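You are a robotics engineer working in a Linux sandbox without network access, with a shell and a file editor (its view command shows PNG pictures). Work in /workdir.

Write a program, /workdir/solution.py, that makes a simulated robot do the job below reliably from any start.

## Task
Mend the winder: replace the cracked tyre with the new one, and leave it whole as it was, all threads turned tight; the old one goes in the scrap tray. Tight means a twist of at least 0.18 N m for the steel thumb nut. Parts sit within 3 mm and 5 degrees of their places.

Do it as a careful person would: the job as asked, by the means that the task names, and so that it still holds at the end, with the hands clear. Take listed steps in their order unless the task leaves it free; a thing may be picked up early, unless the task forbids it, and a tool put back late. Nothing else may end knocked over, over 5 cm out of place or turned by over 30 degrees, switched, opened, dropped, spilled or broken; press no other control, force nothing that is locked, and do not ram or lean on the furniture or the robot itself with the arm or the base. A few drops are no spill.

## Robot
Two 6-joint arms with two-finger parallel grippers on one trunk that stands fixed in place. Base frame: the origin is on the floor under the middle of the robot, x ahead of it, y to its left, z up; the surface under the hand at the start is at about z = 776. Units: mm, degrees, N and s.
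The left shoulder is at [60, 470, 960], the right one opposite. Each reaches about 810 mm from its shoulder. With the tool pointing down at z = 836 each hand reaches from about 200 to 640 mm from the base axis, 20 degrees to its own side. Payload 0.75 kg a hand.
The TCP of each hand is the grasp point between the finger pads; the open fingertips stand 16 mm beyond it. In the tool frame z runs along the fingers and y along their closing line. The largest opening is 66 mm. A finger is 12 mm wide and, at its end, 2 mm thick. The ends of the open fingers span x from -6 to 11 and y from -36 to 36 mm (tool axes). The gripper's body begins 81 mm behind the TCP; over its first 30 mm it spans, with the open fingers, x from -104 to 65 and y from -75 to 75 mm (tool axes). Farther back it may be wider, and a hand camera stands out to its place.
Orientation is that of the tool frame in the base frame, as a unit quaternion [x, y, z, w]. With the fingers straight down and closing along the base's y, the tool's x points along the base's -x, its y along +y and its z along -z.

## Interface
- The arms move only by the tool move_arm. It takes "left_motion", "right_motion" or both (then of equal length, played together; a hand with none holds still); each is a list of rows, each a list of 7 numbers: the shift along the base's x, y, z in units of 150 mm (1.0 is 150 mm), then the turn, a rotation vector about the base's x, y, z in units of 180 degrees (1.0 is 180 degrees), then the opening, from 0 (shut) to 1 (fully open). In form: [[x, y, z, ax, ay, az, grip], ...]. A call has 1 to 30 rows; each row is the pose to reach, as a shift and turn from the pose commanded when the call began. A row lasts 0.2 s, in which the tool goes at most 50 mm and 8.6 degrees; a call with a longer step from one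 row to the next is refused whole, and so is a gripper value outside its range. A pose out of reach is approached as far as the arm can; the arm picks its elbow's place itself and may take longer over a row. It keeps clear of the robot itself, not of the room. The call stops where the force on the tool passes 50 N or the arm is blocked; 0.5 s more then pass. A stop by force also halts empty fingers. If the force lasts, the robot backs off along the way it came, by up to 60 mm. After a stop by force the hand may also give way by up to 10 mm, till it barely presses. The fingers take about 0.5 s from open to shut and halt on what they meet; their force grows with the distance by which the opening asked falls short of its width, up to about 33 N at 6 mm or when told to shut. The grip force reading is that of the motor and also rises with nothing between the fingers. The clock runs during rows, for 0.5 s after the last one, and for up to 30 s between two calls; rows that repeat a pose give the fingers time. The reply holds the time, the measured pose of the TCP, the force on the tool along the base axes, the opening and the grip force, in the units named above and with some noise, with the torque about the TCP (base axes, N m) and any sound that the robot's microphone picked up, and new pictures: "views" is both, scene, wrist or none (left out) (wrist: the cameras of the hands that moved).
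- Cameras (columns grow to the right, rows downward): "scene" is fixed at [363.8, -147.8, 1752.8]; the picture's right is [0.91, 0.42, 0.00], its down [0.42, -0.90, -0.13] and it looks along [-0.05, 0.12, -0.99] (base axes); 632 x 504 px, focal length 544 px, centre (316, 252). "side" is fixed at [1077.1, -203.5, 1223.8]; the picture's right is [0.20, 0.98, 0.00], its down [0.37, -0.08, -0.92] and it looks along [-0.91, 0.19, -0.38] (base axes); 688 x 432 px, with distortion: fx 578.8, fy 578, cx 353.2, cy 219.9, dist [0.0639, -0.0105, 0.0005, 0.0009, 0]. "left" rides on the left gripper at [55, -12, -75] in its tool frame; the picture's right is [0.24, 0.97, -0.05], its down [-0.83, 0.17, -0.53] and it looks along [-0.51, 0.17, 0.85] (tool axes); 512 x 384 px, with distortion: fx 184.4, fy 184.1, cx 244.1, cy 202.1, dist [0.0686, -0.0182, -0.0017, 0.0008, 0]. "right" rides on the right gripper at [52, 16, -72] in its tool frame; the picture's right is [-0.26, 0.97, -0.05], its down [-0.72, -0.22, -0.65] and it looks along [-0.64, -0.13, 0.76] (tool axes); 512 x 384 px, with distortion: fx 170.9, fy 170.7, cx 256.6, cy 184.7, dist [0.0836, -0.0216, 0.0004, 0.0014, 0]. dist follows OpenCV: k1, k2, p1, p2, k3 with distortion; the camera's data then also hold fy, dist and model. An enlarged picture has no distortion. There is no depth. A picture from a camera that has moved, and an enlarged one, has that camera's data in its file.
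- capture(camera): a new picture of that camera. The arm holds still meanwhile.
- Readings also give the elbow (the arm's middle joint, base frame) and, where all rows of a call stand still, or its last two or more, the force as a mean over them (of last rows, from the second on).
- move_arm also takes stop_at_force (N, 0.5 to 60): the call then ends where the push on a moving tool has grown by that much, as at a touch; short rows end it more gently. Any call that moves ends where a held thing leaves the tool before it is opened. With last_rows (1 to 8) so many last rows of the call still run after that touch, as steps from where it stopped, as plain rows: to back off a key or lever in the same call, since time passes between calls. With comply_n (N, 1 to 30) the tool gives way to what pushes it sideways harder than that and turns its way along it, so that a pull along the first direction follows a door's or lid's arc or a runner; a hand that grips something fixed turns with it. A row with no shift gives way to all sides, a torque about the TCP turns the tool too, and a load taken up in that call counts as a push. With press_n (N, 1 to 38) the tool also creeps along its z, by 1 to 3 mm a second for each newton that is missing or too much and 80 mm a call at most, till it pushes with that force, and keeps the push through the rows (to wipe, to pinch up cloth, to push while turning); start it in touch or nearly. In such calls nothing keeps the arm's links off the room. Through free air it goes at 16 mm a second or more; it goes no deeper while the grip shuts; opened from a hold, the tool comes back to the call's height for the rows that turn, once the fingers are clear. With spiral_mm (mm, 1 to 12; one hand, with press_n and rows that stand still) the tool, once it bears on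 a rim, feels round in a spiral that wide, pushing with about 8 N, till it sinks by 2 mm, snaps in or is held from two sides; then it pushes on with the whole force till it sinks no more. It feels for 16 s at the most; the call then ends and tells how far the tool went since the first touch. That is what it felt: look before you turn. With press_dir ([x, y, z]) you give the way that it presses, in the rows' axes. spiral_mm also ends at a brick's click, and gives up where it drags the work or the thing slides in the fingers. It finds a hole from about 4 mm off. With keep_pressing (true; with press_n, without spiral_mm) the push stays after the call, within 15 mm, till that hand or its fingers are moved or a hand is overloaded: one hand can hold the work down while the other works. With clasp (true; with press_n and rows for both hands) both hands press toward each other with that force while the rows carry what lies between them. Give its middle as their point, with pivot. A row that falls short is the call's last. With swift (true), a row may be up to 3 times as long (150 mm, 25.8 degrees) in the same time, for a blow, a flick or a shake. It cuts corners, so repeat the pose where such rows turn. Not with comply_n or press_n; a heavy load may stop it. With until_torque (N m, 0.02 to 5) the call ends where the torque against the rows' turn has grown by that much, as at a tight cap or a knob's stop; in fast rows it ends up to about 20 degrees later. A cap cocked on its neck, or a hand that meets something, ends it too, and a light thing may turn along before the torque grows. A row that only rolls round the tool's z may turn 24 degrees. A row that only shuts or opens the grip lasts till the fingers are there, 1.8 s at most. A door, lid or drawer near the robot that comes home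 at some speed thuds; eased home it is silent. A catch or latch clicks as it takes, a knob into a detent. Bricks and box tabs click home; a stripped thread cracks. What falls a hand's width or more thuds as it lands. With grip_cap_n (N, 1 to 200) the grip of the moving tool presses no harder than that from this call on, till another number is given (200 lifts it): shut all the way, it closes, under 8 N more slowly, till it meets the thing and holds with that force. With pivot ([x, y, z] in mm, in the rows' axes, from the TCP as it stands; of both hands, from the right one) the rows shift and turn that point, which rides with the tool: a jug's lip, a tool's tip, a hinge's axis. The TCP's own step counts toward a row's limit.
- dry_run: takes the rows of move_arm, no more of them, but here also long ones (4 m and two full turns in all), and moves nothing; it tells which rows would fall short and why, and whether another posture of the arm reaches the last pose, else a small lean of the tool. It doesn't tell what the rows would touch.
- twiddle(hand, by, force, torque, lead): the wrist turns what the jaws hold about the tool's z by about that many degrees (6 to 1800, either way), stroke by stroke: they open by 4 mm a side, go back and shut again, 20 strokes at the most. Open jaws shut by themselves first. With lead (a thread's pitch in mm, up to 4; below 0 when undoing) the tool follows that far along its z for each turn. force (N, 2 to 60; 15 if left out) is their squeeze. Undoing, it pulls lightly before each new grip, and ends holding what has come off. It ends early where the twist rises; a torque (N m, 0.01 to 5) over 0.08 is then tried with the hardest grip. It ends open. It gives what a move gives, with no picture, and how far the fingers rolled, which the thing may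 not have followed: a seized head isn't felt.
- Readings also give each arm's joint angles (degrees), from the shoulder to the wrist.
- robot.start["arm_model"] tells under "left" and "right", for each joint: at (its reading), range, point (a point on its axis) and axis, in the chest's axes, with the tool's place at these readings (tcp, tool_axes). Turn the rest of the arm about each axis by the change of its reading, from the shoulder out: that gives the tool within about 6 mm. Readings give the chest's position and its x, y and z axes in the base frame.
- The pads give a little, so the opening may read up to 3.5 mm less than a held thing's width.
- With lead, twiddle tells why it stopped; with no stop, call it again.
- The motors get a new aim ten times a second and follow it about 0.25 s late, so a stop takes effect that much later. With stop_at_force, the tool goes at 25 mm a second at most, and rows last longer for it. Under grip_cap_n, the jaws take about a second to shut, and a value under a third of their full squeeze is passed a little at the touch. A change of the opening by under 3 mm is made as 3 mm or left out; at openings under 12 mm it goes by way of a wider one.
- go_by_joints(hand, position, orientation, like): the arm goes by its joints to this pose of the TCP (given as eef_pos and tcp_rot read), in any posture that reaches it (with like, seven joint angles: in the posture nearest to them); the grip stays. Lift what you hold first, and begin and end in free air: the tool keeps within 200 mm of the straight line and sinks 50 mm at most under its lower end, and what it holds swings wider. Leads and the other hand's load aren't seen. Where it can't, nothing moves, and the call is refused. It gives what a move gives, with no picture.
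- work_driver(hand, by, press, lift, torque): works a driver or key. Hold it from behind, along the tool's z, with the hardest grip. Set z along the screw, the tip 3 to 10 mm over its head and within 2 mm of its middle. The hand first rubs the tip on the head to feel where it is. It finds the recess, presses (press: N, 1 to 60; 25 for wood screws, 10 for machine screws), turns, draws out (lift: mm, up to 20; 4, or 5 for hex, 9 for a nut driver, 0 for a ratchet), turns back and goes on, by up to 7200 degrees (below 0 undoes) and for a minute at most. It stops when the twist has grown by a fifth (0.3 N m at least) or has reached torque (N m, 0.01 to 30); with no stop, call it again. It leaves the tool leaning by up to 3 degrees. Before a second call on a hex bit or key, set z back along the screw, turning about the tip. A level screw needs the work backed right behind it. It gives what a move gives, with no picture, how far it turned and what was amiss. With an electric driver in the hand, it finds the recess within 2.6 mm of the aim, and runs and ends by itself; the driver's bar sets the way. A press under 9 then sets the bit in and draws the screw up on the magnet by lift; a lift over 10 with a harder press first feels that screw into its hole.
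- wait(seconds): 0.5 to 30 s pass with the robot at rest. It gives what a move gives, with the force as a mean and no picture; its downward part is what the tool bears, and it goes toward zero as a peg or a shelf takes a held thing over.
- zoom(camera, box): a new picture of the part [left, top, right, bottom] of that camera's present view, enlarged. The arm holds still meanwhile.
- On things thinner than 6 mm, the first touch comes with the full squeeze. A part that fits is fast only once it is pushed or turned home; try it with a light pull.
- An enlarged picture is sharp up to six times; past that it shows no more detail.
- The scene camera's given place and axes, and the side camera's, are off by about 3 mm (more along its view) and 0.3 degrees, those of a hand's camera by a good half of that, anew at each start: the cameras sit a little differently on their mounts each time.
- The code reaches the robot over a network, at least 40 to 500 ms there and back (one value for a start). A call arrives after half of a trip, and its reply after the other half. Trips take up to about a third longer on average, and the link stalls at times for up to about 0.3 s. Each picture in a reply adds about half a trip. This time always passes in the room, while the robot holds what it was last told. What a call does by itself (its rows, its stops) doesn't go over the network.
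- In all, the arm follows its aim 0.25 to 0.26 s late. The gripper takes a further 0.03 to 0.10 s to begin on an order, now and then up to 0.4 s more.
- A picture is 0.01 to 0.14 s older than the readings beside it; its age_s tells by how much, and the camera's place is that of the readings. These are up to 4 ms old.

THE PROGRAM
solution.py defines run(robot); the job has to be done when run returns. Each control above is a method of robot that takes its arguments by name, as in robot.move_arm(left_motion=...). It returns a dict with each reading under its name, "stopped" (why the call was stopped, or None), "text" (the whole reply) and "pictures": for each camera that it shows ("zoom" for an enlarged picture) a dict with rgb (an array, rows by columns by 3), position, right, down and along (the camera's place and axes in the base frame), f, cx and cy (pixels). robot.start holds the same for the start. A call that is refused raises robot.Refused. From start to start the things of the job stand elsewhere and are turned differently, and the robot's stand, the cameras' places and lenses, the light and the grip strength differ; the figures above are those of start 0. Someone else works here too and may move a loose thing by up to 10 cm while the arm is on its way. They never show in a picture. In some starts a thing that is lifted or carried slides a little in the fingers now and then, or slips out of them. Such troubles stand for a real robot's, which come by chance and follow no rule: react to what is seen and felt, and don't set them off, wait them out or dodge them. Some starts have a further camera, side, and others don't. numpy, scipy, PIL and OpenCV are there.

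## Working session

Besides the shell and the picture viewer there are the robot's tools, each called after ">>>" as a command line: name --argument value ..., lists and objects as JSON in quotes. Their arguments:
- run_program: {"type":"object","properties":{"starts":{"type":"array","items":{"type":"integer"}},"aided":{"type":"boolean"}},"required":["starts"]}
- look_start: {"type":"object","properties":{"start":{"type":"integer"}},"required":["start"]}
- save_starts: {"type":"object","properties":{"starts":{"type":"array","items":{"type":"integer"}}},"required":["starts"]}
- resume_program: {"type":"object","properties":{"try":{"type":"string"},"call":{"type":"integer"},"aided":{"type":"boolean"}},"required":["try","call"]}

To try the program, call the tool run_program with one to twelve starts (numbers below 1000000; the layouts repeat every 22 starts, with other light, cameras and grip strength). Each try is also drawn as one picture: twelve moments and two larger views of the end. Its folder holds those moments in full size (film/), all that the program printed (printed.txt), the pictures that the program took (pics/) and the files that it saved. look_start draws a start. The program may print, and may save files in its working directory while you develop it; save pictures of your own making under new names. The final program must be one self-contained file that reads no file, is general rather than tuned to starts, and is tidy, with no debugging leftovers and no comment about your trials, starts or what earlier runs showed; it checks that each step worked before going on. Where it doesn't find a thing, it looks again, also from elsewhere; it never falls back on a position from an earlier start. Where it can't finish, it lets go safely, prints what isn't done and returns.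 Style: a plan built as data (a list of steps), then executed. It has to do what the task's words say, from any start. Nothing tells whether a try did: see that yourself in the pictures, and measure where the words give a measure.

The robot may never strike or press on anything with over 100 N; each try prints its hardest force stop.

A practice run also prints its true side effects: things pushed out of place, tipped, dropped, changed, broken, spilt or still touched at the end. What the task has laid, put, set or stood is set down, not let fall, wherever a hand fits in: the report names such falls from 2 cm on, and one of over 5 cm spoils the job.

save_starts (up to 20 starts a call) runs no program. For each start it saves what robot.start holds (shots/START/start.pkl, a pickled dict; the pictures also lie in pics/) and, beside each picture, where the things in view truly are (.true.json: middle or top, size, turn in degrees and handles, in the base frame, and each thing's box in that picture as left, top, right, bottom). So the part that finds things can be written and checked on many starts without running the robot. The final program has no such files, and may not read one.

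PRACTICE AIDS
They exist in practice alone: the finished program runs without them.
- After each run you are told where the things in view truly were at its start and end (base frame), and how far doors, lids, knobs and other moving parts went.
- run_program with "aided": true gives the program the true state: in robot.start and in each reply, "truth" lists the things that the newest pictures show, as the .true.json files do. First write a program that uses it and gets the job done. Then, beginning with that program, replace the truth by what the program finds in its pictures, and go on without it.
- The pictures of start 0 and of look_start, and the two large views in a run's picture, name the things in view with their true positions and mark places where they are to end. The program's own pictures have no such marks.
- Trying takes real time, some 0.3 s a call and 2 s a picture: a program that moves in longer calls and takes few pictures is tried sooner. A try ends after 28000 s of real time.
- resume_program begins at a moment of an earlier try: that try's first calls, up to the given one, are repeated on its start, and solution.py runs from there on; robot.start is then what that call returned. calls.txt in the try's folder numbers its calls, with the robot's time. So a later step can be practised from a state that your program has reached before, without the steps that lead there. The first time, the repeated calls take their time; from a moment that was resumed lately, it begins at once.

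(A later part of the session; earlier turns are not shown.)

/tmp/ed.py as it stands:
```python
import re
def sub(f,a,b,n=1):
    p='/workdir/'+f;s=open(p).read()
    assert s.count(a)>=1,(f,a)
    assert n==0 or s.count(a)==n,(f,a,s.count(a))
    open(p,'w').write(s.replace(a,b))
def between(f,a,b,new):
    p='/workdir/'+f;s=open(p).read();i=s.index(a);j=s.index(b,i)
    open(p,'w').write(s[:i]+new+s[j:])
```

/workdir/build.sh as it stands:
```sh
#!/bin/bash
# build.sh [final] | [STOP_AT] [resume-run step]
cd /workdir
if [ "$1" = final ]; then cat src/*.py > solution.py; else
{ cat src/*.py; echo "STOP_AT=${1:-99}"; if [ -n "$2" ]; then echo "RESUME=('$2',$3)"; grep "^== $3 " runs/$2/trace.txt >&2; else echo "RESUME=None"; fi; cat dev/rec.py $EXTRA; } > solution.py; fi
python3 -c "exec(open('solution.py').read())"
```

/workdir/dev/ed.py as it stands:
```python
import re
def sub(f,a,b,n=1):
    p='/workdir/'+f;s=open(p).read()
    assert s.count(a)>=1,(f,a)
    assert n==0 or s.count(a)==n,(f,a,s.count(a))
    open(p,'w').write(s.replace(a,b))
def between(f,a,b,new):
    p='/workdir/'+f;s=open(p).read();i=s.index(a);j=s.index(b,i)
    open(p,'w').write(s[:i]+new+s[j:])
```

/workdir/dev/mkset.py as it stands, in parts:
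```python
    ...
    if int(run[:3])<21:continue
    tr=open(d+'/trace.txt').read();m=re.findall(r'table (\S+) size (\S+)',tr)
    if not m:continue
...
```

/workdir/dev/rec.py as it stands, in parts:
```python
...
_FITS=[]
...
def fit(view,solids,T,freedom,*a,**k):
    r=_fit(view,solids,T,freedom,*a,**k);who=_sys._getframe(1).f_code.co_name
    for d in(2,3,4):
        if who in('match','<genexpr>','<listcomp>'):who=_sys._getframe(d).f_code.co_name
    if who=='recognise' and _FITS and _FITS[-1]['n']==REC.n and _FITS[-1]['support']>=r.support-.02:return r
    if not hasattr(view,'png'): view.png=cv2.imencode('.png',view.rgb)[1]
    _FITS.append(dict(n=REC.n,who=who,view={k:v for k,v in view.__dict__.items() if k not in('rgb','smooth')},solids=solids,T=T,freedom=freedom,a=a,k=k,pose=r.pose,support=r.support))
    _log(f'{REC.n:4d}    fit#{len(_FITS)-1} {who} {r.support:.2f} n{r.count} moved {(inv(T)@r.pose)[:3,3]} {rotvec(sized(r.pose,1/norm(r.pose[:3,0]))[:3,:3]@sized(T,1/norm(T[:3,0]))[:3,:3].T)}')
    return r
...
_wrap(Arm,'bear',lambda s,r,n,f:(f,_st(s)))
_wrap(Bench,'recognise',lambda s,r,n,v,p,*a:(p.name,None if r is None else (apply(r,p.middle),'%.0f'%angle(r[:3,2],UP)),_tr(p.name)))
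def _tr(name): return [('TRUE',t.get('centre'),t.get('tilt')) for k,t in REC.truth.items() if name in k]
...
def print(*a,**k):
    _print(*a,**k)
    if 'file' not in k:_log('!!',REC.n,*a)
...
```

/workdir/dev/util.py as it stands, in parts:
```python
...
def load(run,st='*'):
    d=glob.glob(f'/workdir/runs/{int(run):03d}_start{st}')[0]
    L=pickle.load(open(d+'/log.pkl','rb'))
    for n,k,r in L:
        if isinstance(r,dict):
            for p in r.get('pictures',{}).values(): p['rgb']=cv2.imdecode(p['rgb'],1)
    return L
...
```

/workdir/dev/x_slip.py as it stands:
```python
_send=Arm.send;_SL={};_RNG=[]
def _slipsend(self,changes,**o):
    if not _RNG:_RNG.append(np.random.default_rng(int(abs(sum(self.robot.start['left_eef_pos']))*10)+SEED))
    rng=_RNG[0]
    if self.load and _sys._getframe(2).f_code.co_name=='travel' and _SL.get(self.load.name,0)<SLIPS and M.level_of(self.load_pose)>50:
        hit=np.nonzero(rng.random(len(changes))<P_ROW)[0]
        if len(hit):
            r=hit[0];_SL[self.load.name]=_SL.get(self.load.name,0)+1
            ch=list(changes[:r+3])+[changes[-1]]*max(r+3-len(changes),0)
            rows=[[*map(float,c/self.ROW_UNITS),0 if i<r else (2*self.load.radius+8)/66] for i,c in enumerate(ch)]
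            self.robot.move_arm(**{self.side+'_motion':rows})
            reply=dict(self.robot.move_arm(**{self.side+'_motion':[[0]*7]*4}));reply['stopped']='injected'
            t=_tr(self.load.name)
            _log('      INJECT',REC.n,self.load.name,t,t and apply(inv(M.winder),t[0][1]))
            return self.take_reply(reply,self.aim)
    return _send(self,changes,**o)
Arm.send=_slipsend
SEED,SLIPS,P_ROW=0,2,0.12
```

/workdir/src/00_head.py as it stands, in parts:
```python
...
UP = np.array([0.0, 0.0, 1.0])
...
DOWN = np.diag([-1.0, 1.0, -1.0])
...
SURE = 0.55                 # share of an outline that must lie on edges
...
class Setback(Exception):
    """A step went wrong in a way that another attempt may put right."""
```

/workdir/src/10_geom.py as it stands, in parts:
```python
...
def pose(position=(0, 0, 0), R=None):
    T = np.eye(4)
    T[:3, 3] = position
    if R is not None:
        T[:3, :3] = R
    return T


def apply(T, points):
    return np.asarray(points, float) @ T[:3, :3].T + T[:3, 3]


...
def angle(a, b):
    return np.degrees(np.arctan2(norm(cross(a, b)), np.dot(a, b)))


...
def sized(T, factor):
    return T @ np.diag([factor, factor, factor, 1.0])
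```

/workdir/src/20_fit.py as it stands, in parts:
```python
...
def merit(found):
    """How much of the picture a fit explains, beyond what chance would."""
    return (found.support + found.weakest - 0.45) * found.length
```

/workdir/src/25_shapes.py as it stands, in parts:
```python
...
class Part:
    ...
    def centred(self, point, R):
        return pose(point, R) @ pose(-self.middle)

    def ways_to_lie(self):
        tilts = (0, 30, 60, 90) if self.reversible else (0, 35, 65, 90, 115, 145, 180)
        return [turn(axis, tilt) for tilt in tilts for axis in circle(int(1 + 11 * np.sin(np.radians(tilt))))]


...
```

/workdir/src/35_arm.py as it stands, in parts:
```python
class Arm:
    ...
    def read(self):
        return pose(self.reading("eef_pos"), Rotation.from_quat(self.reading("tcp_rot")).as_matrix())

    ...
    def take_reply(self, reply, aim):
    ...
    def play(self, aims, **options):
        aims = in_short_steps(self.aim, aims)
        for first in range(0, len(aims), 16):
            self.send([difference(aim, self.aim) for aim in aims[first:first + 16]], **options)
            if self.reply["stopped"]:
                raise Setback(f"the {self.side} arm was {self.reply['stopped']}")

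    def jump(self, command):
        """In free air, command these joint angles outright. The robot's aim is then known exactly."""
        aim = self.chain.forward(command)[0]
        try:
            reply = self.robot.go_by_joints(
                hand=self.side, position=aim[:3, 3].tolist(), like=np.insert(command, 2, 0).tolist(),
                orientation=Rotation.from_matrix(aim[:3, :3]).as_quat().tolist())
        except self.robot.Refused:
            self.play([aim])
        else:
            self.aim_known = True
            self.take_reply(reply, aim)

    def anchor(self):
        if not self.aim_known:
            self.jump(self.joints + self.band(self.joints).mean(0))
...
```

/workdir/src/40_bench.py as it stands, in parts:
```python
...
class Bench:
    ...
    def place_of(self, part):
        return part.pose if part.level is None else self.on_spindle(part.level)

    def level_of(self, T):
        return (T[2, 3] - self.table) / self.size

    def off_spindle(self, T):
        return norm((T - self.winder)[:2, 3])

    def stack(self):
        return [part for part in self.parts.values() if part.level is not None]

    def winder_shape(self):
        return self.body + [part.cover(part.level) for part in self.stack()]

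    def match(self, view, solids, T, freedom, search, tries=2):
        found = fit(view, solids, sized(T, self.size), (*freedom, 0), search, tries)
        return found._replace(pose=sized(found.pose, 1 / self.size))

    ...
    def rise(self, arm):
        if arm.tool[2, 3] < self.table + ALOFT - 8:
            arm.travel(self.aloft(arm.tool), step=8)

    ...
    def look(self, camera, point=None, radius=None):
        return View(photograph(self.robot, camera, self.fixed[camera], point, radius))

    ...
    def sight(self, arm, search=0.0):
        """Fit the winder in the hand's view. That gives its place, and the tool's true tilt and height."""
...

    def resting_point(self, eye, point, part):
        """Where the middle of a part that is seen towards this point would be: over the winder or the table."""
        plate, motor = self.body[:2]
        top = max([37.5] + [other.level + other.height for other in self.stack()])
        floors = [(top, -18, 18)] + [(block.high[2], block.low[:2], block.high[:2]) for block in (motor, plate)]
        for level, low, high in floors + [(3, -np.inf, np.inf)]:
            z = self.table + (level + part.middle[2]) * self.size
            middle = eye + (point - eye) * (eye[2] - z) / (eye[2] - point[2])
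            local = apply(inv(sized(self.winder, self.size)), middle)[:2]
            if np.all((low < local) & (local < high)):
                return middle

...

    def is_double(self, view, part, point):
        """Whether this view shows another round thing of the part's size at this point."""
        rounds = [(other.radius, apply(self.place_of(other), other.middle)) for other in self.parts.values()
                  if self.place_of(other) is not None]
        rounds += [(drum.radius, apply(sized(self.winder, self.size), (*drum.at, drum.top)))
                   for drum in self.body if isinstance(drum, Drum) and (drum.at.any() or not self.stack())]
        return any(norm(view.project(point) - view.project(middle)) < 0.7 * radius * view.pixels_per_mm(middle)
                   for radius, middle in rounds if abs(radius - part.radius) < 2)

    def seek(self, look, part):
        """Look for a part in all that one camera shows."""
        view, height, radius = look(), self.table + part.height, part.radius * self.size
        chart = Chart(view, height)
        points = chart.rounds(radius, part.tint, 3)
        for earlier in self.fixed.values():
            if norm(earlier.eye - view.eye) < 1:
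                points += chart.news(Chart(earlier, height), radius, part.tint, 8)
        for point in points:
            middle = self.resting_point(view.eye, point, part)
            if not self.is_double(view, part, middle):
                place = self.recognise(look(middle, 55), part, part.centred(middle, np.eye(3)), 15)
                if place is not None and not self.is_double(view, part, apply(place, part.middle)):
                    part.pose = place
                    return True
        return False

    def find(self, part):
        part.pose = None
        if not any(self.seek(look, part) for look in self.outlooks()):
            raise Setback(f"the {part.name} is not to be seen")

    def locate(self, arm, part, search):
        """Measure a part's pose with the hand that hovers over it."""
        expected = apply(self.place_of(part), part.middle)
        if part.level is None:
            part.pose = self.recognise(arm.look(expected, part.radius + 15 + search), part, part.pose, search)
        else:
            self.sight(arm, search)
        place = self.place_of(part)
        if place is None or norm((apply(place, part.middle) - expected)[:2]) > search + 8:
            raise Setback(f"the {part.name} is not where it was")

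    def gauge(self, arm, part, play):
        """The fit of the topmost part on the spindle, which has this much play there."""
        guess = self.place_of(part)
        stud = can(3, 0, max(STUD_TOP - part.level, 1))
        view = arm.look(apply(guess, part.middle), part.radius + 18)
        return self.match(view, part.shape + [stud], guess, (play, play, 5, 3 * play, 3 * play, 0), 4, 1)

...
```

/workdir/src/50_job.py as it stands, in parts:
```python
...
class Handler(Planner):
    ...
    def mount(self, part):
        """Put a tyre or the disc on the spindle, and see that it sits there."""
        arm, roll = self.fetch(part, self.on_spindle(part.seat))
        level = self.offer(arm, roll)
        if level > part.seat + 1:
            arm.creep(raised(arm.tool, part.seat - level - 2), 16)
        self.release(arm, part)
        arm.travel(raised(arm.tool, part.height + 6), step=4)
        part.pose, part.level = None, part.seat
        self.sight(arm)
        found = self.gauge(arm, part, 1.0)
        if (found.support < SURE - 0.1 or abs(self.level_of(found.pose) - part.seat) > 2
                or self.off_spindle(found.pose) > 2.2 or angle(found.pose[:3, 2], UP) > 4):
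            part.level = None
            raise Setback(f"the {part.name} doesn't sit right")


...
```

```bash
cd /workdir && grep -n -B14 -A5 "passed its limit" runs/022_start4/trace.txt | grep -v "fit#" | cut -c1-190 | head -60;  grep -n -B8 -A3 "passed its limit" runs/022_start19/trace.txt | grep -v "fit#" | cut -c1-190 | head -20; grep -c "passed its limit" runs/021*/trace.txt
```

```text
229- 192 best_grasp right (40, -4) thumb nut [-119.9   22.2   -5.1] tilt [-0.4  2.8] 3 [('TRUE', [278.0, -122.0, 784.0], 180)]
230- 194 travel miss [-0.6  1.8  2.4  0.1  0.1  0.2] r [-119.7   22.7  101.6] tilt [ 0.7 -4.1] j6 -37 F[ -6.5 -10.7   0.3] tw -0.10 w 38.9 sp 163
232- 195 recognise thumb nut (array([ 281.1, -122.7,  779.7]), '8') [('TRUE', [278.0, -122.0, 784.0], 180)]
233- 196 best_grasp right (32, -8) thumb nut [-120.1   20.9   -6.6] tilt [0.3 8.3] 8 [('TRUE', [278.0, -122.0, 784.0], 180)]
234- 197 travel miss [-0.3  0.7  2.5 -0.   0.1 -0.1] r [-119.7   24.   101.5] tilt [-0.2 -8. ] j6 -28 F[ -5.7 -11.4  -0.9] tw -0.03 w 38.9 sp 149
235- 198 travel miss [-0.  -1.2 -1.2 -0.   0.1 -0.1] r [-120.    25.9   39.3] tilt [-0.2 -8. ] j6 -27 F[2.4 2.8 4.3] tw -0.02 w 38.9 sp 160
238- 199 recognise thumb nut (array([ 282. , -119.5,  775.3]), '20') [('TRUE', [278.0, -122.0, 784.0], 180)]
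239- 200 settle 1 calls miss [ 0.2  0.9  0.4  0.3 -0.2  0. ] r [-119.8   29.6   26.9] tilt [ 1.8 -8.3] j6 -25 F[-2.1 -3.3  3.6] tw -0.02 w 38.9 sp 160
241- 201 recognise thumb nut (array([ 282.4, -119.9,  776.6]), '20') [('TRUE', [278.0, -122.0, 784.0], 180)]
242- 202 travel miss [ 1.   0.8 -5.5  0.1  0.  -0.3] r [-119.8   29.2   17.1] tilt [ 0.3 -8.1] j6 -26 F[ -8.1 -12.5  12.7] tw -0.07 w 38.6 sp 159
243:      STOP stopped (right hand): the force on the tool passed its limit at 52 N (the readings are from after the stop); the commanded pose is now the measured one
244:      STOP stopped (right hand): the force on the tool passed its limit at 54 N (the readings are from after the stop); the commanded pose is now the measured one
245- 212 settle 10 calls miss [-2.3 -0.9 -7.5 -0.4  0.  -1.3] r [-116.5   30.9   17.1] tilt [ 0.5 -7.6] j6 -28 F[-3.4 -5.9  2.1] tw -0.02 w 39.5 sp 158
246- 213 set_grip r [-116.1   30.9   17.1] tilt [ 0.7 -7.5] j6 -28 F[3.  4.5 3.1] tw -0.04 w 24.4 sp 158 33.5
247- 215 travel miss [ 0.2  0.6  0.8 -0.4 -0.1  0.1] r [-116.3   30.3  103.2] tilt [ 0.6 -7.1] j6 -29 F[ 0.9  0.  -7.1] tw -0.01 w 24.4 sp 146
248- 216 travel miss [ 0.1 -0.4 -0.7 -0.  -0.1 -0.2] r [-93.5  23.  104.7] tilt [7.4 9.6] j6 1 F[ 6.8 10.5 -2.4] tw 0.06 w 24.4 sp 199
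249- 218 travel miss [-0.4 -0.7 -0.2  0.1 -0.3 -0. ] r [-93.   23.3  56. ] tilt [7.2 9.5] j6 1 F[0.3 1.6 4.3] tw -0.08 w 24.4 sp 210
332- 216 best_grasp right (-24, 44) thumb nut [279.9 -11.8   9.6] tilt [-5.8 22.3] 156 [('TRUE', [299.0, -87.0, 778.0], 180)]
333- 218 travel miss [ 0.2 -0.4  2.6 -1.   1.5  0.1] r [273.9 -13.6 101.4] tilt [37.5 23.2] j6 37 F[-21.8 -17.3   2.2] tw 0.03 w 38.9 sp 4
338- 219 recognise thumb nut None [('TRUE', [299.0, -87.0, 778.0], 180)]
339-!! 219 lay the thumb nut aside: the thumb nut is not where it was
340:      STOP stopped in row 3 (right hand): the force on the tool passed its limit at 59 N (the readings are from after the stop); the commanded pose is now the measured one
341:!! 220 lay the thumb nut aside: the right arm was stopped in row 3 (right hand): the force on the tool passed its limit at 59 N (the readings are from after the stop); the commanded pose
342- 222 travel miss [ 1.4 -0.2 -0.7 -0.  -0.2 -0. ] r [255.5 -35.3 104.7] tilt [35.  20.8] j6 38 F[ 7.   5.3 -5.9] tw 0.05 w 38.9 sp 18
343- 224 travel miss [-0.9 -0.5 -2.  -0.1  0.3 -0.2] r [-111.5 -480.9  229.8] tilt [0.3 0.1] j6 1 F[11.9  0.4  2.7] tw -0.09 w 38.9 sp 263
runs/021_start10/trace.txt:0
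runs/021_start11/trace.txt:0
runs/021_start13/trace.txt:0
runs/021_start14/trace.txt:0
runs/021_start15/trace.txt:0
runs/021_start16/trace.txt:18
runs/021_start17/trace.txt:0
runs/021_start18/trace.txt:0
runs/021_start19/trace.txt:0
runs/021_start20/trace.txt:0
runs/021_start21/trace.txt:0
runs/021_start24/trace.txt:0
```

```bash
cd /workdir && python3 - <<'E'
exec(open('/workdir/dev/ed.py').read())
f='src/40_bench.py'
between(f,'    def resting_point','    def is_double','''    def at_rest(self, eye, point, part, R):
        """The pose of a part that is turned so and seen towards this point: on the winder or on the table."""
        plate, motor = self.body[:2]
        top = max([37.5] + [other.level + other.height for other in self.stack()])
        floors = [(top, -18, 18)] + [(block.high[2], block.low[:2], block.high[:2]) for block in (motor, plate)]
        for level, low, high in floors + [(3, -np.inf, np.inf)]:
            z = self.table + (level + part.rise(R)) * self.size
            middle = eye + (point - eye) * (eye[2] - z) / (eye[2] - point[2])
            local = apply(inv(sized(self.winder, self.size)), middle)[:2]
            if np.all((low < local) & (local < high)):
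                return part.centred(middle, R)

    def recognise(self, view, part, guess, search):
        """The part's fit in this view, whichever way it lies near the guess, or None. Lying flat is likelier."""
        def odds(found):
            return merit(found) * (1.15 if abs(found.pose[2, 2]) > 0.996 else 1)

        guesses = [guess] + [part.centred(apply(guess, part.middle), R) for R in part.ways_to_lie()]
        freedom = (10, 10, 10, 12, 12, 0)
        fits = sorted((self.match(view, part.shape, T, freedom, search, 1) for T in guesses), key=odds)
        best = max(fits + [self.match(view, part.shape, found.pose, freedom, 5) for found in fits[-4:]], key=odds)
        if part.reversible and best.pose[2, 2] < 0:
            best = best._replace(pose=part.centred(apply(best.pose, part.middle), best.pose[:3, :3] @ DOWN))
        return best if best.weakest > SURE / 2 and best.weakest + best.support / 2 > SURE else None

''')
between(f,'        for point in points:\n            middle = self.resting_point','    def find(self','''        fits = []
        for point in points:
            guess = self.at_rest(view.eye, point, part, np.eye(3))
            if self.is_double(view, part, guess) or any(found.weakest > SURE - 0.1 for found in fits):
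                continue
            found = self.recognise(look(apply(guess, part.middle), 55), part, guess, 15)
            if found and not self.is_double(view, part, found.pose):
                fits.append(found)
        if fits:
            best = max(fits, key=merit).pose
            part.pose = self.at_rest(view.eye, apply(best, part.middle), part, best[:3, :3])
        return bool(fits)

''')
sub(f,'''    def is_double(self, view, part, point):
        """Whether this view shows another round thing of the part's size at this point."""
''','''    def is_double(self, view, part, T):
        """Whether this view shows another round thing of the part's size at this pose."""
        point = apply(T, part.middle)
''')
between(f,'        expected = apply(self.place_of(part), part.middle)\n        if part.level is None','    def gauge','''        expected = apply(self.place_of(part), part.middle)
        at_spindle = self.off_spindle(pose(expected)) < 40
        if at_spindle:
            self.sight(arm, search)
        if part.level is None:
            view = arm.look(expected, part.radius + 15 + search)
            view.screens += [(solid, sized(self.winder, self.size)) for solid in self.winder_shape() if at_spindle]
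            found = self.recognise(view, part, part.pose, search)
            part.pose = found.pose if found and self.level_of(found.pose) > -8 else None
        place = self.place_of(part)
        if place is None or norm((apply(place, part.middle) - expected)[:2]) > search + 8:
            raise Setback(f"the {part.name} is not where it was")

''')
f='src/50_job.py'
sub(f,'abs(self.level_of(found.pose) - part.seat) > 2\n','self.level_of(found.pose) > part.seat + 1.8\n')
f='src/35_arm.py'
sub(f,'''            if self.reply["stopped"]:
                raise Setback(f"the {self.side} arm was {self.reply['stopped']}")

''','''            self.check_arrival()

    def check_arrival(self):
        if self.reply["stopped"]:
            raise Setback(f"the {self.side} arm was {self.reply['stopped']}")

''')
sub(f,'''            self.take_reply(reply, aim)

    def anchor''','''            self.take_reply(reply, aim)
            self.check_arrival()

    def anchor''')
sub('dev/rec.py',"None if r is None else (apply(r,p.middle),'%.0f'%angle(r[:3,2],UP))","None if r is None else (apply(r.pose,p.middle),'%.0f'%angle(r.pose[:3,2],UP),'%.2f %.2f'%r[1:3])")
sub('dev/rec.py',"n{r.count}","{r.weakest:.2f} n{r.length:.0f}")
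sub('dev/rec.py',"    if who=='recognise' and _FITS and _FITS[-1]['n']==REC.n and _FITS[-1]['support']>=r.support-.02:return r\n","""    if who=='recognise' and _FITS and _FITS[-1]['n']==REC.n:
        if _FITS[-1]['merit']<merit(r):_FITS[-1].update(pose=r.pose,support=r.support,merit=merit(r))
        return r
""")
sub('dev/rec.py',"pose=r.pose,support=r.support))","pose=r.pose,support=r.support,merit=merit(r)))")
E
grep -h "STOP" runs/0{18,19,21,22}*/trace.txt | sed 's/[0-9.]\+/N/g' | sort | uniq -c | sort -rn | cut -c1-200
```

```text
     15       STOP stopped in row N (right hand): the torque grew by the amount asked; the commanded pose is now the measured one
      9       STOP stopped in row N (left hand): the torque grew by the amount asked; the commanded pose is now the measured one
      9       STOP stopped in row N (left hand): the force on the tool passed its limit at N N (the readings are from after the stop); the commanded pose is now the measured one
      5       STOP stopped in row N (right hand): the held thing left the tool; the commanded pose is now the measured one
      2       STOP stopped (right hand): the force on the tool passed its limit at N N (the readings are from after the stop); the commanded pose is now the measured one
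      1       STOP stopped in row N (right hand): the force on the tool passed its limit at N N (the readings are from after the stop); the commanded pose is now the measured one
```

```bash
cd /workdir && python3 - <<'E'
exec(open('/workdir/dev/ed.py').read())
sub('src/40_bench.py','''            part.pose = found.pose if found and self.level_of(found.pose) > -8 else None
''','''            sound = found and self.level_of(found.pose @ pose(part.middle)) > part.rise(found.pose) - 8
            part.pose = found.pose if sound else None
''')
sub('dev/x_slip.py',"_SL.get(self.load.name,0)<SLIPS and","_SL.get(self.load.name,0)<SLIPS.get(self.load.name.split()[0],0) and")
sub('dev/x_slip.py',"SEED,SLIPS,P_ROW=0,2,0.12","SEED,SLIPS,P_ROW=0,dict(thumb=2,clamp=1,cracked=1,new=2),0.12")
import re,glob,numpy as np
z=[]
for f in glob.glob('runs/021*/trace.txt')+glob.glob('runs/018*/trace.txt'):
    t=open(f).read();tb=float(re.findall(r'table (\S+) size',t)[0])
    z+=[round(float(m)-tb,1) for m in re.findall(r'recognise clamp disc \(array\(\[.*?,.*?,(.*?)\]',t)]
print(sorted(z))
E
EXTRA=dev/x_slip.py ./build.sh
```

```text
[-1.4, 0.3, 0.6, 0.6, 0.6, 1.1, 1.4, 1.6, 2.0, 2.5, 2.7, 2.7, 2.7, 2.7, 2.8, 2.9, 3.2, 3.2, 3.2, 3.3, 3.3, 3.3, 3.4, 3.5, 3.5, 3.5, 3.6, 3.6, 3.7, 3.7, 3.8, 3.8, 3.8, 3.8, 3.9, 4.0, 4.1, 4.1, 4.4, 4.5, 4.6, 4.6, 4.7, 4.7, 4.8, 4.9, 5.1, 5.1, 5.2, 5.2, 5.4, 5.7, 5.7, 5.8, 6.0, 9.3, 10.7, 10.9, 11.7, 12.3, 12.8, 12.9, 13.9, 14.9]
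```

>>> run_program --starts '[3,4,6,7,16,19,31,32]' --aided true

```text
start 3: the program ran to its end; ended at 1002 s after 685 calls; force stops 0; side effects: none; picture: runs/023_start3/film.png
truly, at the start (base frame, mm): table bobbin winder middle [433.0, 37.0, 804.0], turned -68.0 degrees; new tyre middle [376.0, 261.0, 784.0], turned 53.0 degrees; brass clamp disc middle [437.0, 26.0, 826.0], turned -68.0 degrees; steel thumb nut middle [437.0, 26.0, 837.0], turned -68.0 degrees; cracked tyre middle [437.0, 26.0, 816.0], turned -68.0 degrees; scrap top [354.0, -227.0, 774.0], turned -90.0 degrees; scrap tray middle [354.0, -227.0, 781.0], turned -90.0 degrees; spare tyre board middle [399.0, 244.0, 774.0], turned -108.0 degrees; steel washer middle [670.0, -61.0, 773.0], turned 121.0 degrees
truly, at the end (base frame, mm): table bobbin winder middle [425.0, 46.0, 804.0], turned -71.0 degrees; new tyre middle [430.0, 35.0, 816.0], turned 98.0 degrees; brass clamp disc middle [429.0, 34.0, 826.0], turned -111.0 degrees; steel thumb nut middle [429.0, 35.0, 837.0], turned 97.0 degrees; cracked tyre middle [360.0, -245.0, 780.0], turned 28.0 degrees; scrap top [358.0, -230.0, 774.0], turned -91.0 degrees; paper ball middle [264.0, 713.0, 783.0], turned -37.0 degrees; spare tyre board middle [400.0, 243.0, 774.0], turned -108.0 degrees; scrap tray middle [358.0, -230.0, 781.0], turned -91.0 degrees; steel ruler middle [586.0, -401.0, 771.0], turned 128.0 degrees; tailors chalk middle [614.0, -646.0, 774.0], turned -33.0 degrees; iron heat dial middle [648.0, 693.0, 853.0], turned to 0.0 degrees (shut 0.0, open 270.0); dotted tie cloth middle [653.0, 411.0, 784.0], its own corners [[503.0, 525.0, 784.0], [510.0, 303.0, 783.0], [790.0, 308.0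, 784.0], [783.0, 530.0, 787.0]], 100% lying open; iron middle [634.0, 691.0, 849.0], turned 6.0 degrees; silicone iron rest middle [634.0, 691.0, 774.0], turned -84.0 degrees; pressing mat middle [674.0, 414.0, 777.0], turned -88.0 degrees
truly, parts that move: iron heat dial turns from 0 (shut) to 270 (open) degrees: 0 at the start, 0 to 0 on the way, 0 at the end
lay the thumb nut aside: the thumb nut slipped out of the fingers
lay the thumb nut aside: the thumb nut slipped out of the fingers
put the cracked tyre in the scrap tray: the cracked tyre slipped out of the fingers
put the cracked tyre in the scrap tray: the cracked tyre is not where it was
fit the new tyre: the new tyre slipped out of the fingers
fit the new tyre: the new tyre slipped out of the fingers
The thumb nut holds 0.40 N m.
The winder is mended.

start 4: the program ran to its end; ended at 979 s after 725 calls; force stops 0; side effects: none; picture: runs/023_start4/film.png
truly, at the start (base frame, mm): table bobbin winder middle [410.0, -122.0, 811.0], turned -99.0 degrees; new tyre middle [396.0, 79.0, 790.0], turned 133.0 degrees; brass clamp disc middle [408.0, -134.0, 832.0], turned -99.0 degrees; steel thumb nut middle [408.0, -134.0, 843.0], turned -99.0 degrees; cracked tyre middle [408.0, -134.0, 822.0], turned -99.0 degrees; scrap top [387.0, -368.0, 781.0], turned -63.0 degrees; scrap tray middle [387.0, -368.0, 787.0], turned -63.0 degrees; spare tyre board middle [386.0, 115.0, 781.0], turned -94.0 degrees; steel ruler middle [617.0, -520.0, 777.0], turned 128.0 degrees; steel washer middle [724.0, -347.0, 779.0], turned 51.0 degrees; steel washer middle [702.0, -181.0, 779.0], turned 121.0 degrees; pen cap middle [753.0, -509.0, 783.0], turned -59.0 degrees
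truly, at the end (base frame, mm): table bobbin winder middle [409.0, -125.0, 811.0], turned -99.0 degrees; new tyre middle [407.0, -137.0, 822.0], turned 24.0 degrees; brass clamp disc middle [407.0, -137.0, 832.0], turned 155.0 degrees; steel thumb nut middle [407.0, -137.0, 843.0], turned 120.0 degrees; cracked tyre middle [383.0, -372.0, 786.0], turned -79.0 degrees; scrap top [385.0, -369.0, 781.0], turned -63.0 degrees; scrap tray middle [385.0, -369.0, 787.0], turned -63.0 degrees; steel ruler middle [617.0, -520.0, 777.0], turned 128.0 degrees; tailors chalk middle [634.0, -713.0, 780.0], turned -89.0 degrees
truly, parts that move: iron heat dial turns from 0 (shut) to 270 (open) degrees: 0 at the start, 0 to 0 on the way, 0 at the end
lay the thumb nut aside: the thumb nut slipped out of the fingers
lay the thumb nut aside: the thumb nut slipped out of the fingers
lay the thumb nut aside: the thumb nut is not where it was
lay the clamp disc aside: the clamp disc slipped out of the fingers
put the cracked tyre in the scrap tray: the cracked tyre slipped out of the fingers
The thumb nut holds 0.39 N m.
The winder is mended.

start 6: the program ran to its end; ended at 1238 s after 762 calls; force stops 0; side effects: none; picture: runs/023_start6/film.png
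truly, at the start (base frame, mm): table bobbin winder middle [347.0, -80.0, 804.0], turned -91.0 degrees; new tyre middle [360.0, 152.0, 781.0], turned 38.0 degrees; brass clamp disc middle [347.0, -92.0, 825.0], turned -91.0 degrees; steel thumb nut middle [347.0, -92.0, 836.0], turned -91.0 degrees; cracked tyre middle [347.0, -92.0, 815.0], turned -91.0 degrees; scrap top [360.0, -283.0, 775.0], turned -63.0 degrees; scrap tray middle [360.0, -283.0, 781.0], turned -63.0 degrees; spare tyre board middle [413.0, 105.0, 775.0], turned -79.0 degrees; steel washer middle [661.0, -163.0, 773.0], turned 120.0 degrees
truly, at the end (base frame, mm): table bobbin winder middle [345.0, -84.0, 804.0], turned -94.0 degrees; new tyre middle [345.0, -96.0, 815.0], turned 71.0 degrees; brass clamp disc middle [345.0, -95.0, 825.0], turned -31.0 degrees; steel thumb nut middle [344.0, -96.0, 836.0], turned -178.0 degrees; cracked tyre middle [360.0, -285.0, 780.0], turned -124.0 degrees; scrap top [361.0, -282.0, 775.0], turned -63.0 degrees; scrap tray middle [361.0, -282.0, 781.0], turned -63.0 degrees; steel ruler middle [571.0, -501.0, 771.0], turned 127.0 degrees
truly, parts that move: iron heat dial turns from 0 (shut) to 270 (open) degrees: 0 at the start, 0 to 0 on the way, 0 at the end
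lay the thumb nut aside: the thumb nut slipped out of the fingers
lay the thumb nut aside: the thumb nut is not where it was
lay the thumb nut aside: the thumb nut slipped out of the fingers
lay the thumb nut aside: the thumb nut is not where it was
lay the clamp disc aside: the clamp disc slipped out of the fingers
lay the clamp disc aside: the clamp disc slipped out of the fingers
put the cracked tyre in the scrap tray: the cracked tyre slipped out of the fingers
fit the new tyre: the new tyre slipped out of the fingers
fit the new tyre: the new tyre slipped out of the fingers
The thumb nut holds 0.42 N m.
The winder is mended.

start 7: the program ran to its end; ended at 1002 s after 724 calls; force stops 0; side effects: none; picture: runs/023_start7/film.png
truly, at the start (base frame, mm): table bobbin winder middle [403.0, 89.0, 822.0], turned -103.0 degrees; new tyre middle [483.0, 266.0, 795.0], turned 27.0 degrees; brass clamp disc middle [400.0, 77.0, 843.0], turned -103.0 degrees; steel thumb nut middle [400.0, 77.0, 854.0], turned -103.0 degrees; cracked tyre middle [400.0, 77.0, 833.0], turned -103.0 degrees; scrap top [462.0, -168.0, 794.0], turned -88.0 degrees; scrap tray middle [462.0, -168.0, 801.0], turned -88.0 degrees; spare tyre board middle [419.0, 320.0, 793.0], turned -122.0 degrees
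truly, at the end (base frame, mm): table bobbin winder middle [394.0, 97.0, 822.0], turned -110.0 degrees; new tyre middle [389.0, 86.0, 833.0], turned -114.0 degrees; brass clamp disc middle [389.0, 86.0, 843.0], turned -139.0 degrees; steel thumb nut middle [390.0, 86.0, 854.0], turned 142.0 degrees; cracked tyre middle [467.0, -165.0, 799.0], turned -133.0 degrees; scrap top [462.0, -168.0, 794.0], turned -88.0 degrees; spare tyre board middle [419.0, 320.0, 793.0], turned -122.0 degrees; paper ball middle [311.0, 790.0, 802.0], turned -36.0 degrees; tailors chalk middle [638.0, -546.0, 793.0], turned -66.0 degrees; scrap tray middle [462.0, -168.0, 801.0], turned -88.0 degrees
lay the thumb nut aside: the thumb nut slipped out of the fingers
lay the thumb nut aside: the thumb nut slipped out of the fingers
lay the clamp disc aside: the clamp disc slipped out of the fingers
lay the clamp disc aside: the clamp disc is not where it was
put the cracked tyre in the scrap tray: the cracked tyre slipped out of the fingers
fit the new tyre: the new tyre slipped out of the fingers
fit the new tyre: the new tyre slipped out of the fingers
The thumb nut holds 0.41 N m.
The winder is mended.

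start 16: the program ran to its end; ended at 958 s after 717 calls; force stops 0; side effects: none; picture: runs/023_start16/film.png
truly, at the start (base frame, mm): table bobbin winder middle [432.0, 23.0, 815.0], turned -105.0 degrees; new tyre middle [481.0, -206.0, 795.0], turned -80.0 degrees; brass clamp disc middle [429.0, 11.0, 836.0], turned -105.0 degrees; steel thumb nut middle [429.0, 11.0, 848.0], turned -105.0 degrees; cracked tyre middle [429.0, 11.0, 827.0], turned -105.0 degrees; scrap top [507.0, 247.0, 786.0], turned 95.0 degrees; spare tyre board middle [480.0, -217.0, 786.0], turned 96.0 degrees; scrap tray middle [507.0, 247.0, 792.0], turned 95.0 degrees
truly, at the end (base frame, mm): table bobbin winder middle [429.0, 23.0, 815.0], turned -110.0 degrees; new tyre middle [425.0, 12.0, 827.0], turned -100.0 degrees; brass clamp disc middle [425.0, 11.0, 836.0], turned 156.0 degrees; steel thumb nut middle [425.0, 12.0, 848.0], turned -3.0 degrees; cracked tyre middle [505.0, 248.0, 791.0], turned -28.0 degrees; scrap top [507.0, 246.0, 786.0], turned 95.0 degrees; paper ball middle [431.0, 750.0, 794.0], turned -42.0 degrees; scrap tray middle [507.0, 246.0, 792.0], turned 95.0 degrees; tailors chalk middle [622.0, -638.0, 785.0], turned -40.0 degrees; spare tyre board middle [478.0, -207.0, 786.0], turned 96.0 degrees
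lay the thumb nut aside: the thumb nut slipped out of the fingers
lay the thumb nut aside: the thumb nut slipped out of the fingers
lay the clamp disc aside: the clamp disc slipped out of the fingers
put the cracked tyre in the scrap tray: the cracked tyre slipped out of the fingers
fit the new tyre: the new tyre slipped out of the fingers
fit the new tyre: the new tyre slipped out of the fingers
The thumb nut holds 0.39 N m.
The winder is mended.

start 19: the program ran to its end; ended at 449 s after 269 calls; force stops 0; side effects: none; picture: runs/023_start19/film.png
truly, at the start (base frame, mm): table bobbin winder middle [408.0, -20.0, 805.0], turned -68.0 degrees; new tyre middle [397.0, -257.0, 785.0], turned -8.0 degrees; brass clamp disc middle [412.0, -31.0, 827.0], turned -68.0 degrees; steel thumb nut middle [412.0, -31.0, 838.0], turned -68.0 degrees; cracked tyre middle [412.0, -31.0, 817.0], turned -68.0 degrees; scrap top [396.0, 204.0, 775.0], turned 101.0 degrees; spare tyre board middle [411.0, -205.0, 775.0], turned 87.0 degrees; scrap tray middle [396.0, 204.0, 782.0], turned 101.0 degrees
truly, at the end (base frame, mm): 
truly, parts that move: iron heat dial turns from 0 (shut) to 270 (open) degrees: 0 at the start, 0 to 0 on the way, 0 at the end
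lay the thumb nut aside: the thumb nut slipped out of the fingers
lay the thumb nut aside: the fingers missed the thumb nut
lay the thumb nut aside: the thumb nut is not where it was
lay the thumb nut aside: the thumb nut is not where it was
lay the thumb nut aside: the thumb nut is not where it was
lay the thumb nut aside: the thumb nut is not where it was
lay the thumb nut aside: the thumb nut is not where it was
lay the thumb nut aside: the thumb nut is not where it was
Not done: lay the thumb nut aside; lay the clamp disc aside; put the cracked tyre in the scrap tray; fit the new tyre; put the clamp disc back; screw the thumb nut on; keep the winder in its place; tighten the thumb nut; look the work over

start 31: the program ran to its end; ended at 986 s after 627 calls; force stops 0; side effects: none; picture: runs/023_start31/film.png
truly, at the start (base frame, mm): table bobbin winder middle [425.0, -26.0, 823.0], turned -88.0 degrees; new tyre middle [549.0, 206.0, 795.0], turned -166.0 degrees; brass clamp disc middle [426.0, -38.0, 843.0], turned -88.0 degrees; steel thumb nut middle [426.0, -38.0, 854.0], turned -88.0 degrees; cracked tyre middle [426.0, -38.0, 834.0], turned -88.0 degrees; scrap top [418.0, -258.0, 794.0], turned -112.0 degrees; scrap tray middle [418.0, -258.0, 800.0], turned -112.0 degrees; spare tyre board middle [473.0, 222.0, 794.0], turned 103.0 degrees
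truly, at the end (base frame, mm): 
lay the thumb nut aside: the thumb nut slipped out of the fingers
lay the thumb nut aside: the thumb nut slipped out of the fingers
lay the clamp disc aside: the clamp disc slipped out of the fingers
lay the clamp disc aside: the clamp disc is not where it was
put the cracked tyre in the scrap tray: the cracked tyre slipped out of the fingers
fit the new tyre: the new tyre slipped out of the fingers
The thumb nut holds 0.40 N m.
The winder is mended.

start 32: the program ran to its end; ended at 1224 s after 743 calls; force stops 0; side effects: none; picture: runs/023_start32/film.png
truly, at the start (base frame, mm): table bobbin winder middle [349.0, 26.0, 810.0], turned -90.0 degrees; new tyre middle [458.0, -172.0, 792.0], turned 70.0 degrees; brass clamp disc middle [349.0, 15.0, 830.0], turned -90.0 degrees; steel thumb nut middle [349.0, 15.0, 841.0], turned -90.0 degrees; cracked tyre middle [349.0, 15.0, 821.0], turned -90.0 degrees; scrap top [389.0, 234.0, 783.0], turned 72.0 degrees; scrap tray middle [389.0, 234.0, 790.0], turned 72.0 degrees; spare tyre board middle [430.0, -194.0, 783.0], turned -93.0 degrees
truly, at the end (base frame, mm): table bobbin winder middle [339.0, 30.0, 810.0], turned -88.0 degrees; new tyre middle [340.0, 19.0, 821.0], turned -52.0 degrees; brass clamp disc middle [340.0, 19.0, 830.0], turned 159.0 degrees; steel thumb nut middle [340.0, 19.0, 841.0], turned 114.0 degrees; cracked tyre middle [389.0, 232.0, 788.0], turned -64.0 degrees; scrap top [388.0, 232.0, 783.0], turned 72.0 degrees; paper ball middle [279.0, 745.0, 791.0], turned -37.0 degrees; scrap tray middle [388.0, 232.0, 790.0], turned 72.0 degrees; spare tyre board middle [431.0, -195.0, 783.0], turned -93.0 degrees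; tailors chalk middle [654.0, -535.0, 782.0], turned -89.0 degrees; steel ruler middle [627.0, -361.0, 779.0], turned 129.0 degrees; dotted tie cloth middle [676.0, 452.0, 792.0], its own corners [[523.0, 562.0, 792.0], [535.0, 340.0, 792.0], [814.0, 352.0, 792.0], [803.0, 573.0, 795.0]], 100% lying open
truly, parts that move: iron heat dial turns from 0 (shut) to 270 (open) degrees: 0 at the start, 0 to 0 on the way, 0 at the end
lay the thumb nut aside: the thumb nut slipped out of the fingers
lay the thumb nut aside: the thumb nut slipped out of the fingers
lay the clamp disc aside: the clamp disc slipped out of the fingers
put the cracked tyre in the scrap tray: the cracked tyre slipped out of the fingers
fit the new tyre: the new tyre slipped out of the fingers
fit the new tyre: the new tyre slipped out of the fingers
screw the thumb nut on: the thumb nut slipped out of the fingers
screw the thumb nut on: the thumb nut is not where it was
The thumb nut holds 0.38 N m.
The winder is mended.
```

```bash
cd /workdir && grep -H "best_grasp.*thumb" runs/023*/trace.txt | awk '{printf "%s %s %s %s %s %s | %s %s\n",$1,$2,$4,$5,$6,$(NF-5),$NF,""}' | grep -v " 0)\]" | sed 's/runs.023_//;s/.trace.txt//' | head -60; awk '/INJECT/{f=1} f' runs/023_start19/trace.txt | cut -c1-190 | head -70
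```

```text
start19: 171 left (32, 44) 180 | 129)] 
start19: 182 left (48, 44) 179 | 129)] 
start19: 209 left (32, 44) 180 | 129)] 
start19: 216 left (32, 44) 180 | 129)] 
start19: 223 left (32, 44) 180 | 129)] 
start19: 230 left (72, 44) 179 | 129)] 
start19: 237 left (32, 44) 180 | 129)] 
start19: 244 left (72, 44) 179 | 129)] 
start31: 156 right (-40, 44) 169 | 170)] 
start31: 160 right (120, 44) 170 | 170)] 
start31: 184 right (144, -36) 163 | 170)] 
start31: 188 right (-40, 44) 170 | 170)] 
start32: 179 left (0, -28) 90 | 90)] 
start32: 183 left (-160, 44) 91 | 90)] 
start32: 530 left (160, 24) 91 | 90)] 
start32: 535 left (88, 24) 90 | 90)] 
start4: 190 left (40, 44) 179 | 180)] 
start4: 201 left (24, 44) 179 | 180)] 
start6: 194 right (96, 44) 179 | 180)] 
start6: 198 right (-8, -36) 178 | 180)] 
start6: 217 right (88, 44) 179 | 180)] 
start6: 221 right (112, 44) 178 | 180)] 
start6: 258 right (-80, 20) 90 | 90)] 
start6: 262 right (24, -16) 90 | 90)] 
      INJECT 165 thumb nut [('TRUE', [285.0, -73.0, 785.0], 129)] [  -6.3 -127.3   13.1]
 166 set_grip r [-14.   -5.7 104.1] tilt [0.4 0.2] j6 -138 F[12.6 16.6 -2. ] tw 0.01 w 11.9 sp 55 0.0
!! 166 lay the thumb nut aside: the thumb nut slipped out of the fingers
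 169 travel miss [-1.1  0.1  0.6 -0.  -0.  -0.4] r [-106.8 -478.3  227.5] tilt [-0.  0.] j6 1 F[ 1.5  0.6 -8. ] tw 0.05 w 11.9 sp 264
 171    fit#41 recognise 0.58 0.43 n125 moved [ -2.   -0.2 -10.1] [-0.3  0.4  0.1]
 171 recognise thumb nut (array([279.6, -74.4, 773.9]), '180', '0.59 0.46') [('TRUE', [285.0, -73.0, 785.0], 129)]
 171 best_grasp left (32, 44) thumb nut [-126.5  -34.5   16.9] tilt [-0.  -0.4] 180 [('TRUE', [285.0, -73.0, 785.0], 129)]
 173 travel miss [ 2.4 -5.6 -1.1  7.6  5.1 -0. ] l [ -2.4   5.6 141.1] tilt [ 5.  -7.6] j6 -0 F[-15.6  23.9  -4.7] tw 0.01 w 66.1 sp 8
 174 set_grip l [ -2.3   4.1 141.4] tilt [ 4.9 -7.8] j6 -0 F[-16.8  24.   -4.5] tw -0.03 w 62.1 sp 7 0.0
 175    fit#42 calibrate_camera 0.94 0.20 n130 moved [ 0.2 -0.8  2.7] [ 0. -0. -0.]
 176 set_grip l [ -2.3   3.7 141.7] tilt [ 5.1 -7.7] j6 -0 F[-16.2  24.8  -4.5] tw -0.07 w 36.0 sp 7 0.0
 177    fit#43 calibrate_camera 0.90 0.20 n122 moved [ 0.1 -0.8  2.8] [ 0. -0. -0.]
 177 calibrate_camera mount [ 45.9  -8.2 -73. ]
 178    fit#44 sight 0.82 0.67 n224 moved [ 3.2 -1.4 -2.2] [-0.3 -0.9  1.5]
 178 sight err [ 0.   0.   2.4 -0.6  0.7  0. ] W [405.3 -41.9 771.9] -70.1
 178 calibrate table 771.9 size 1.047 mount [ 45.9  -8.2 -73. ]
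 180 travel miss [-1.   0.1  0.1  0.3 -0.2 -0.2] l [-129.8  -26.7  103.9] tilt [ 32.1 -23.6] j6 84 F[  3.9 -17.   -5.1] tw 0.05 w 38.9 sp 136
 181    fit#45 recognise 0.66 0.50 n127 moved [-7.1  7.6  2.9] [ 0.6  0.6 -0. ]
 181 recognise thumb nut (array([273.7, -81.3, 777.2]), '179', '0.67 0.50') [('TRUE', [285.0, -73.0, 785.0], 129)]
 182 best_grasp left (48, 44) thumb nut [-131.5  -39.4   13.9] tilt [-0.7  0.2] 179 [('TRUE', [285.0, -73.0, 785.0], 129)]
 183 travel miss [ 0.2 -0.7  2.5 -0.  -0.3  0.2] l [-139.6  -35.8  101.5] tilt [ 37.  -14.3] j6 91 F[-1.5 16.9  1.8] tw -0.10 w 38.9 sp 101
 184 travel miss [ -0.6   0.6 -13.3   0.   -0.3  -0.3] l [-138.8  -37.1   53.3] tilt [ 37. -14.] j6 98 F[ 0.  -3.3  5.2] tw 0.02 w 38.9 sp 101
 185    fit#46 recognise 0.75 0.50 n156 moved [ 1.7 -0.  -0.3] [-0.3 -0.5  0. ]
 185 recognise thumb nut (array([275.5, -81.3, 777.4]), '180', '0.75 0.50') [('TRUE', [285.0, -73.0, 785.0], 129)]
REFUSED go_by_joints it found no way there; nothing moved
REFUSED go_by_joints it found no way there; nothing moved
REFUSED go_by_joints it found no way there; nothing moved
REFUSED go_by_joints it found no way there; nothing moved
REFUSED go_by_joints it found no way there; nothing moved
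REFUSED go_by_joints it found no way there; nothing moved
REFUSED go_by_joints it found no way there; nothing moved
REFUSED go_by_joints it found no way there; nothing moved
REFUSED go_by_joints it found no way there; nothing moved
REFUSED go_by_joints it found no way there; nothing moved
 195 settle 10 calls miss [  1.1   0.7 -18.9  -0.1  -0.3  -0.1] l [-138.7  -37.1   53.2] tilt [ 37. -14.] j6 98 F[-0.9 -2.9  5.3] tw 0.03 w 38.9 sp 101
 196    fit#47 recognise 0.75 0.53 n156 moved [0.1 0.  0. ] [-0.  0. -0.]
 196 recognise thumb nut (array([275.6, -81.4, 777.4]), '180', '0.75 0.53') [('TRUE', [285.0, -73.0, 785.0], 129)]
 197 travel miss [  3.9   5.9 -46.8   0.4  -0.   -1.2] l [-141.5  -42.4   68.1] tilt [ 37.5 -13.6] j6 96 F[-1.7  3.   3.8] tw 0.05 w 38.9 sp 95
REFUSED go_by_joints it found no way there; nothing moved
REFUSED go_by_joints it found no way there; nothing moved
REFUSED go_by_joints it found no way there; nothing moved
REFUSED go_by_joints it found no way there; nothing moved
REFUSED go_by_joints it found no way there; nothing moved
REFUSED go_by_joints it found no way there; nothing moved
REFUSED go_by_joints it found no way there; nothing moved
REFUSED go_by_joints it found no way there; nothing moved
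REFUSED go_by_joints it found no way there; nothing moved
REFUSED go_by_joints it found no way there; nothing moved
 207 settle 10 calls miss [  0.8   1.5 -34.7   0.6  -0.2  -0.8] l [-138.4  -38.    54. ] tilt [ 37.3 -14. ] j6 99 F[-0.5 -4.4  5.3] tw 0.05 w 38.9 sp 100
 208 set_grip l [-137.6  -38.2   53.6] tilt [ 37.4 -14.1] j6 99 F[ 1.  -2.8  4.2] tw -0.02 w 0.0 sp 101 25.8
 209 set_grip l [-137.6  -38.2   53.6] tilt [ 37.4 -14.1] j6 99 F[-1.   5.4  0.4] tw -0.04 w 38.9 sp 101 0.0
!! 209 lay the thumb nut aside: the fingers missed the thumb nut
 209 best_grasp left (32, 44) thumb nut [-129.7  -39.4   14.2] tilt [-0.2 -0.1] 180 [('TRUE', [285.0, -73.0, 785.0], 129)]
 210 travel miss [  3.   12.5 -64.9   0.9   0.6  -1.9] l [-140.6  -50.7  168.9] tilt [ 38.3 -13.5] j6 85 F[ 1.3  0.4 -7.4] tw -0.06 w 38.9 sp 74
 211 travel miss [  1.8  12.  -67.9   1.2   0.5  -2.2] l [-138.2  -46.4  171.9] tilt [ 33.1 -23.5] j6 73 F[  2.4 -18.6  -2.8] tw 0.02 w 38.9 sp 107
 212    fit#48 recognise 0.00 0.00 n0 moved [-0.  0.  0.] [0. 0. 0.]
 212 recognise thumb nut None [('TRUE', [285.0, -73.0, 785.0], 129)]
!! 212 lay the thumb nut aside: the thumb nut is not where it was
 214 travel miss [  3.6   9.9 -66.2  -0.9   0.9  -1.4] l [-109.   548.9  294.3] tilt [0.9 0.9] j6 5 F[-7.8 -3.1 -7.2] tw 0.03 w 38.9 sp 223
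 216    fit#49 recognise 0.57 0.43 n126 moved [ -2.1  -0.2 -10.5] [-0.2  0.4 -0. ]
 216 recognise thumb nut (array([279.5, -74.4, 773.7]), '180', '0.59 0.47') [('TRUE', [285.0, -73.0, 785.0], 129)]
 216 best_grasp left (32, 44) thumb nut [-124.1  -31.5   16.9] tilt [-0.1 -0.3] 180 [('TRUE', [285.0, -73.0, 785.0], 129)]
 218 travel miss [  3.9   6.8 -64.3   0.9   0.4  -2.3] l [-134.7  -33.4  168.3] tilt [ 33.3 -22.8] j6 75 F[-2.8 15.1  1.3] tw 0.09 w 38.9 sp 118
 219    fit#50 recognise 0.00 0.00 n0 moved [0. 0. 0.] [0. 0. 0.]
 219 recognise thumb nut None [('TRUE', [285.0, -73.0, 785.0], 129)]
!! 219 lay the thumb nut aside: the thumb nut is not where it was
 221 travel miss [  5.7   9.2 -66.4  -0.8   0.7  -1.6] l [-111.1  549.6  294.5] tilt [0.7 0.9] j6 5 F[-8.3 -2.4 -7.3] tw -0.01 w 38.9 sp 224
 223    fit#51 recognise 0.57 0.43 n128 moved [ -2.1  -0.1 -10.4] [-0.1  0.5 -0. ]
 223 recognise thumb nut (array([279.6, -74.4, 773.9]), '180', '0.58 0.47') [('TRUE', [285.0, -73.0, 785.0], 129)]
 223 best_grasp left (32, 44) thumb nut [-124.1  -31.5   16.9] tilt [-0.1 -0.3] 180 [('TRUE', [285.0, -73.0, 785.0], 129)]
```

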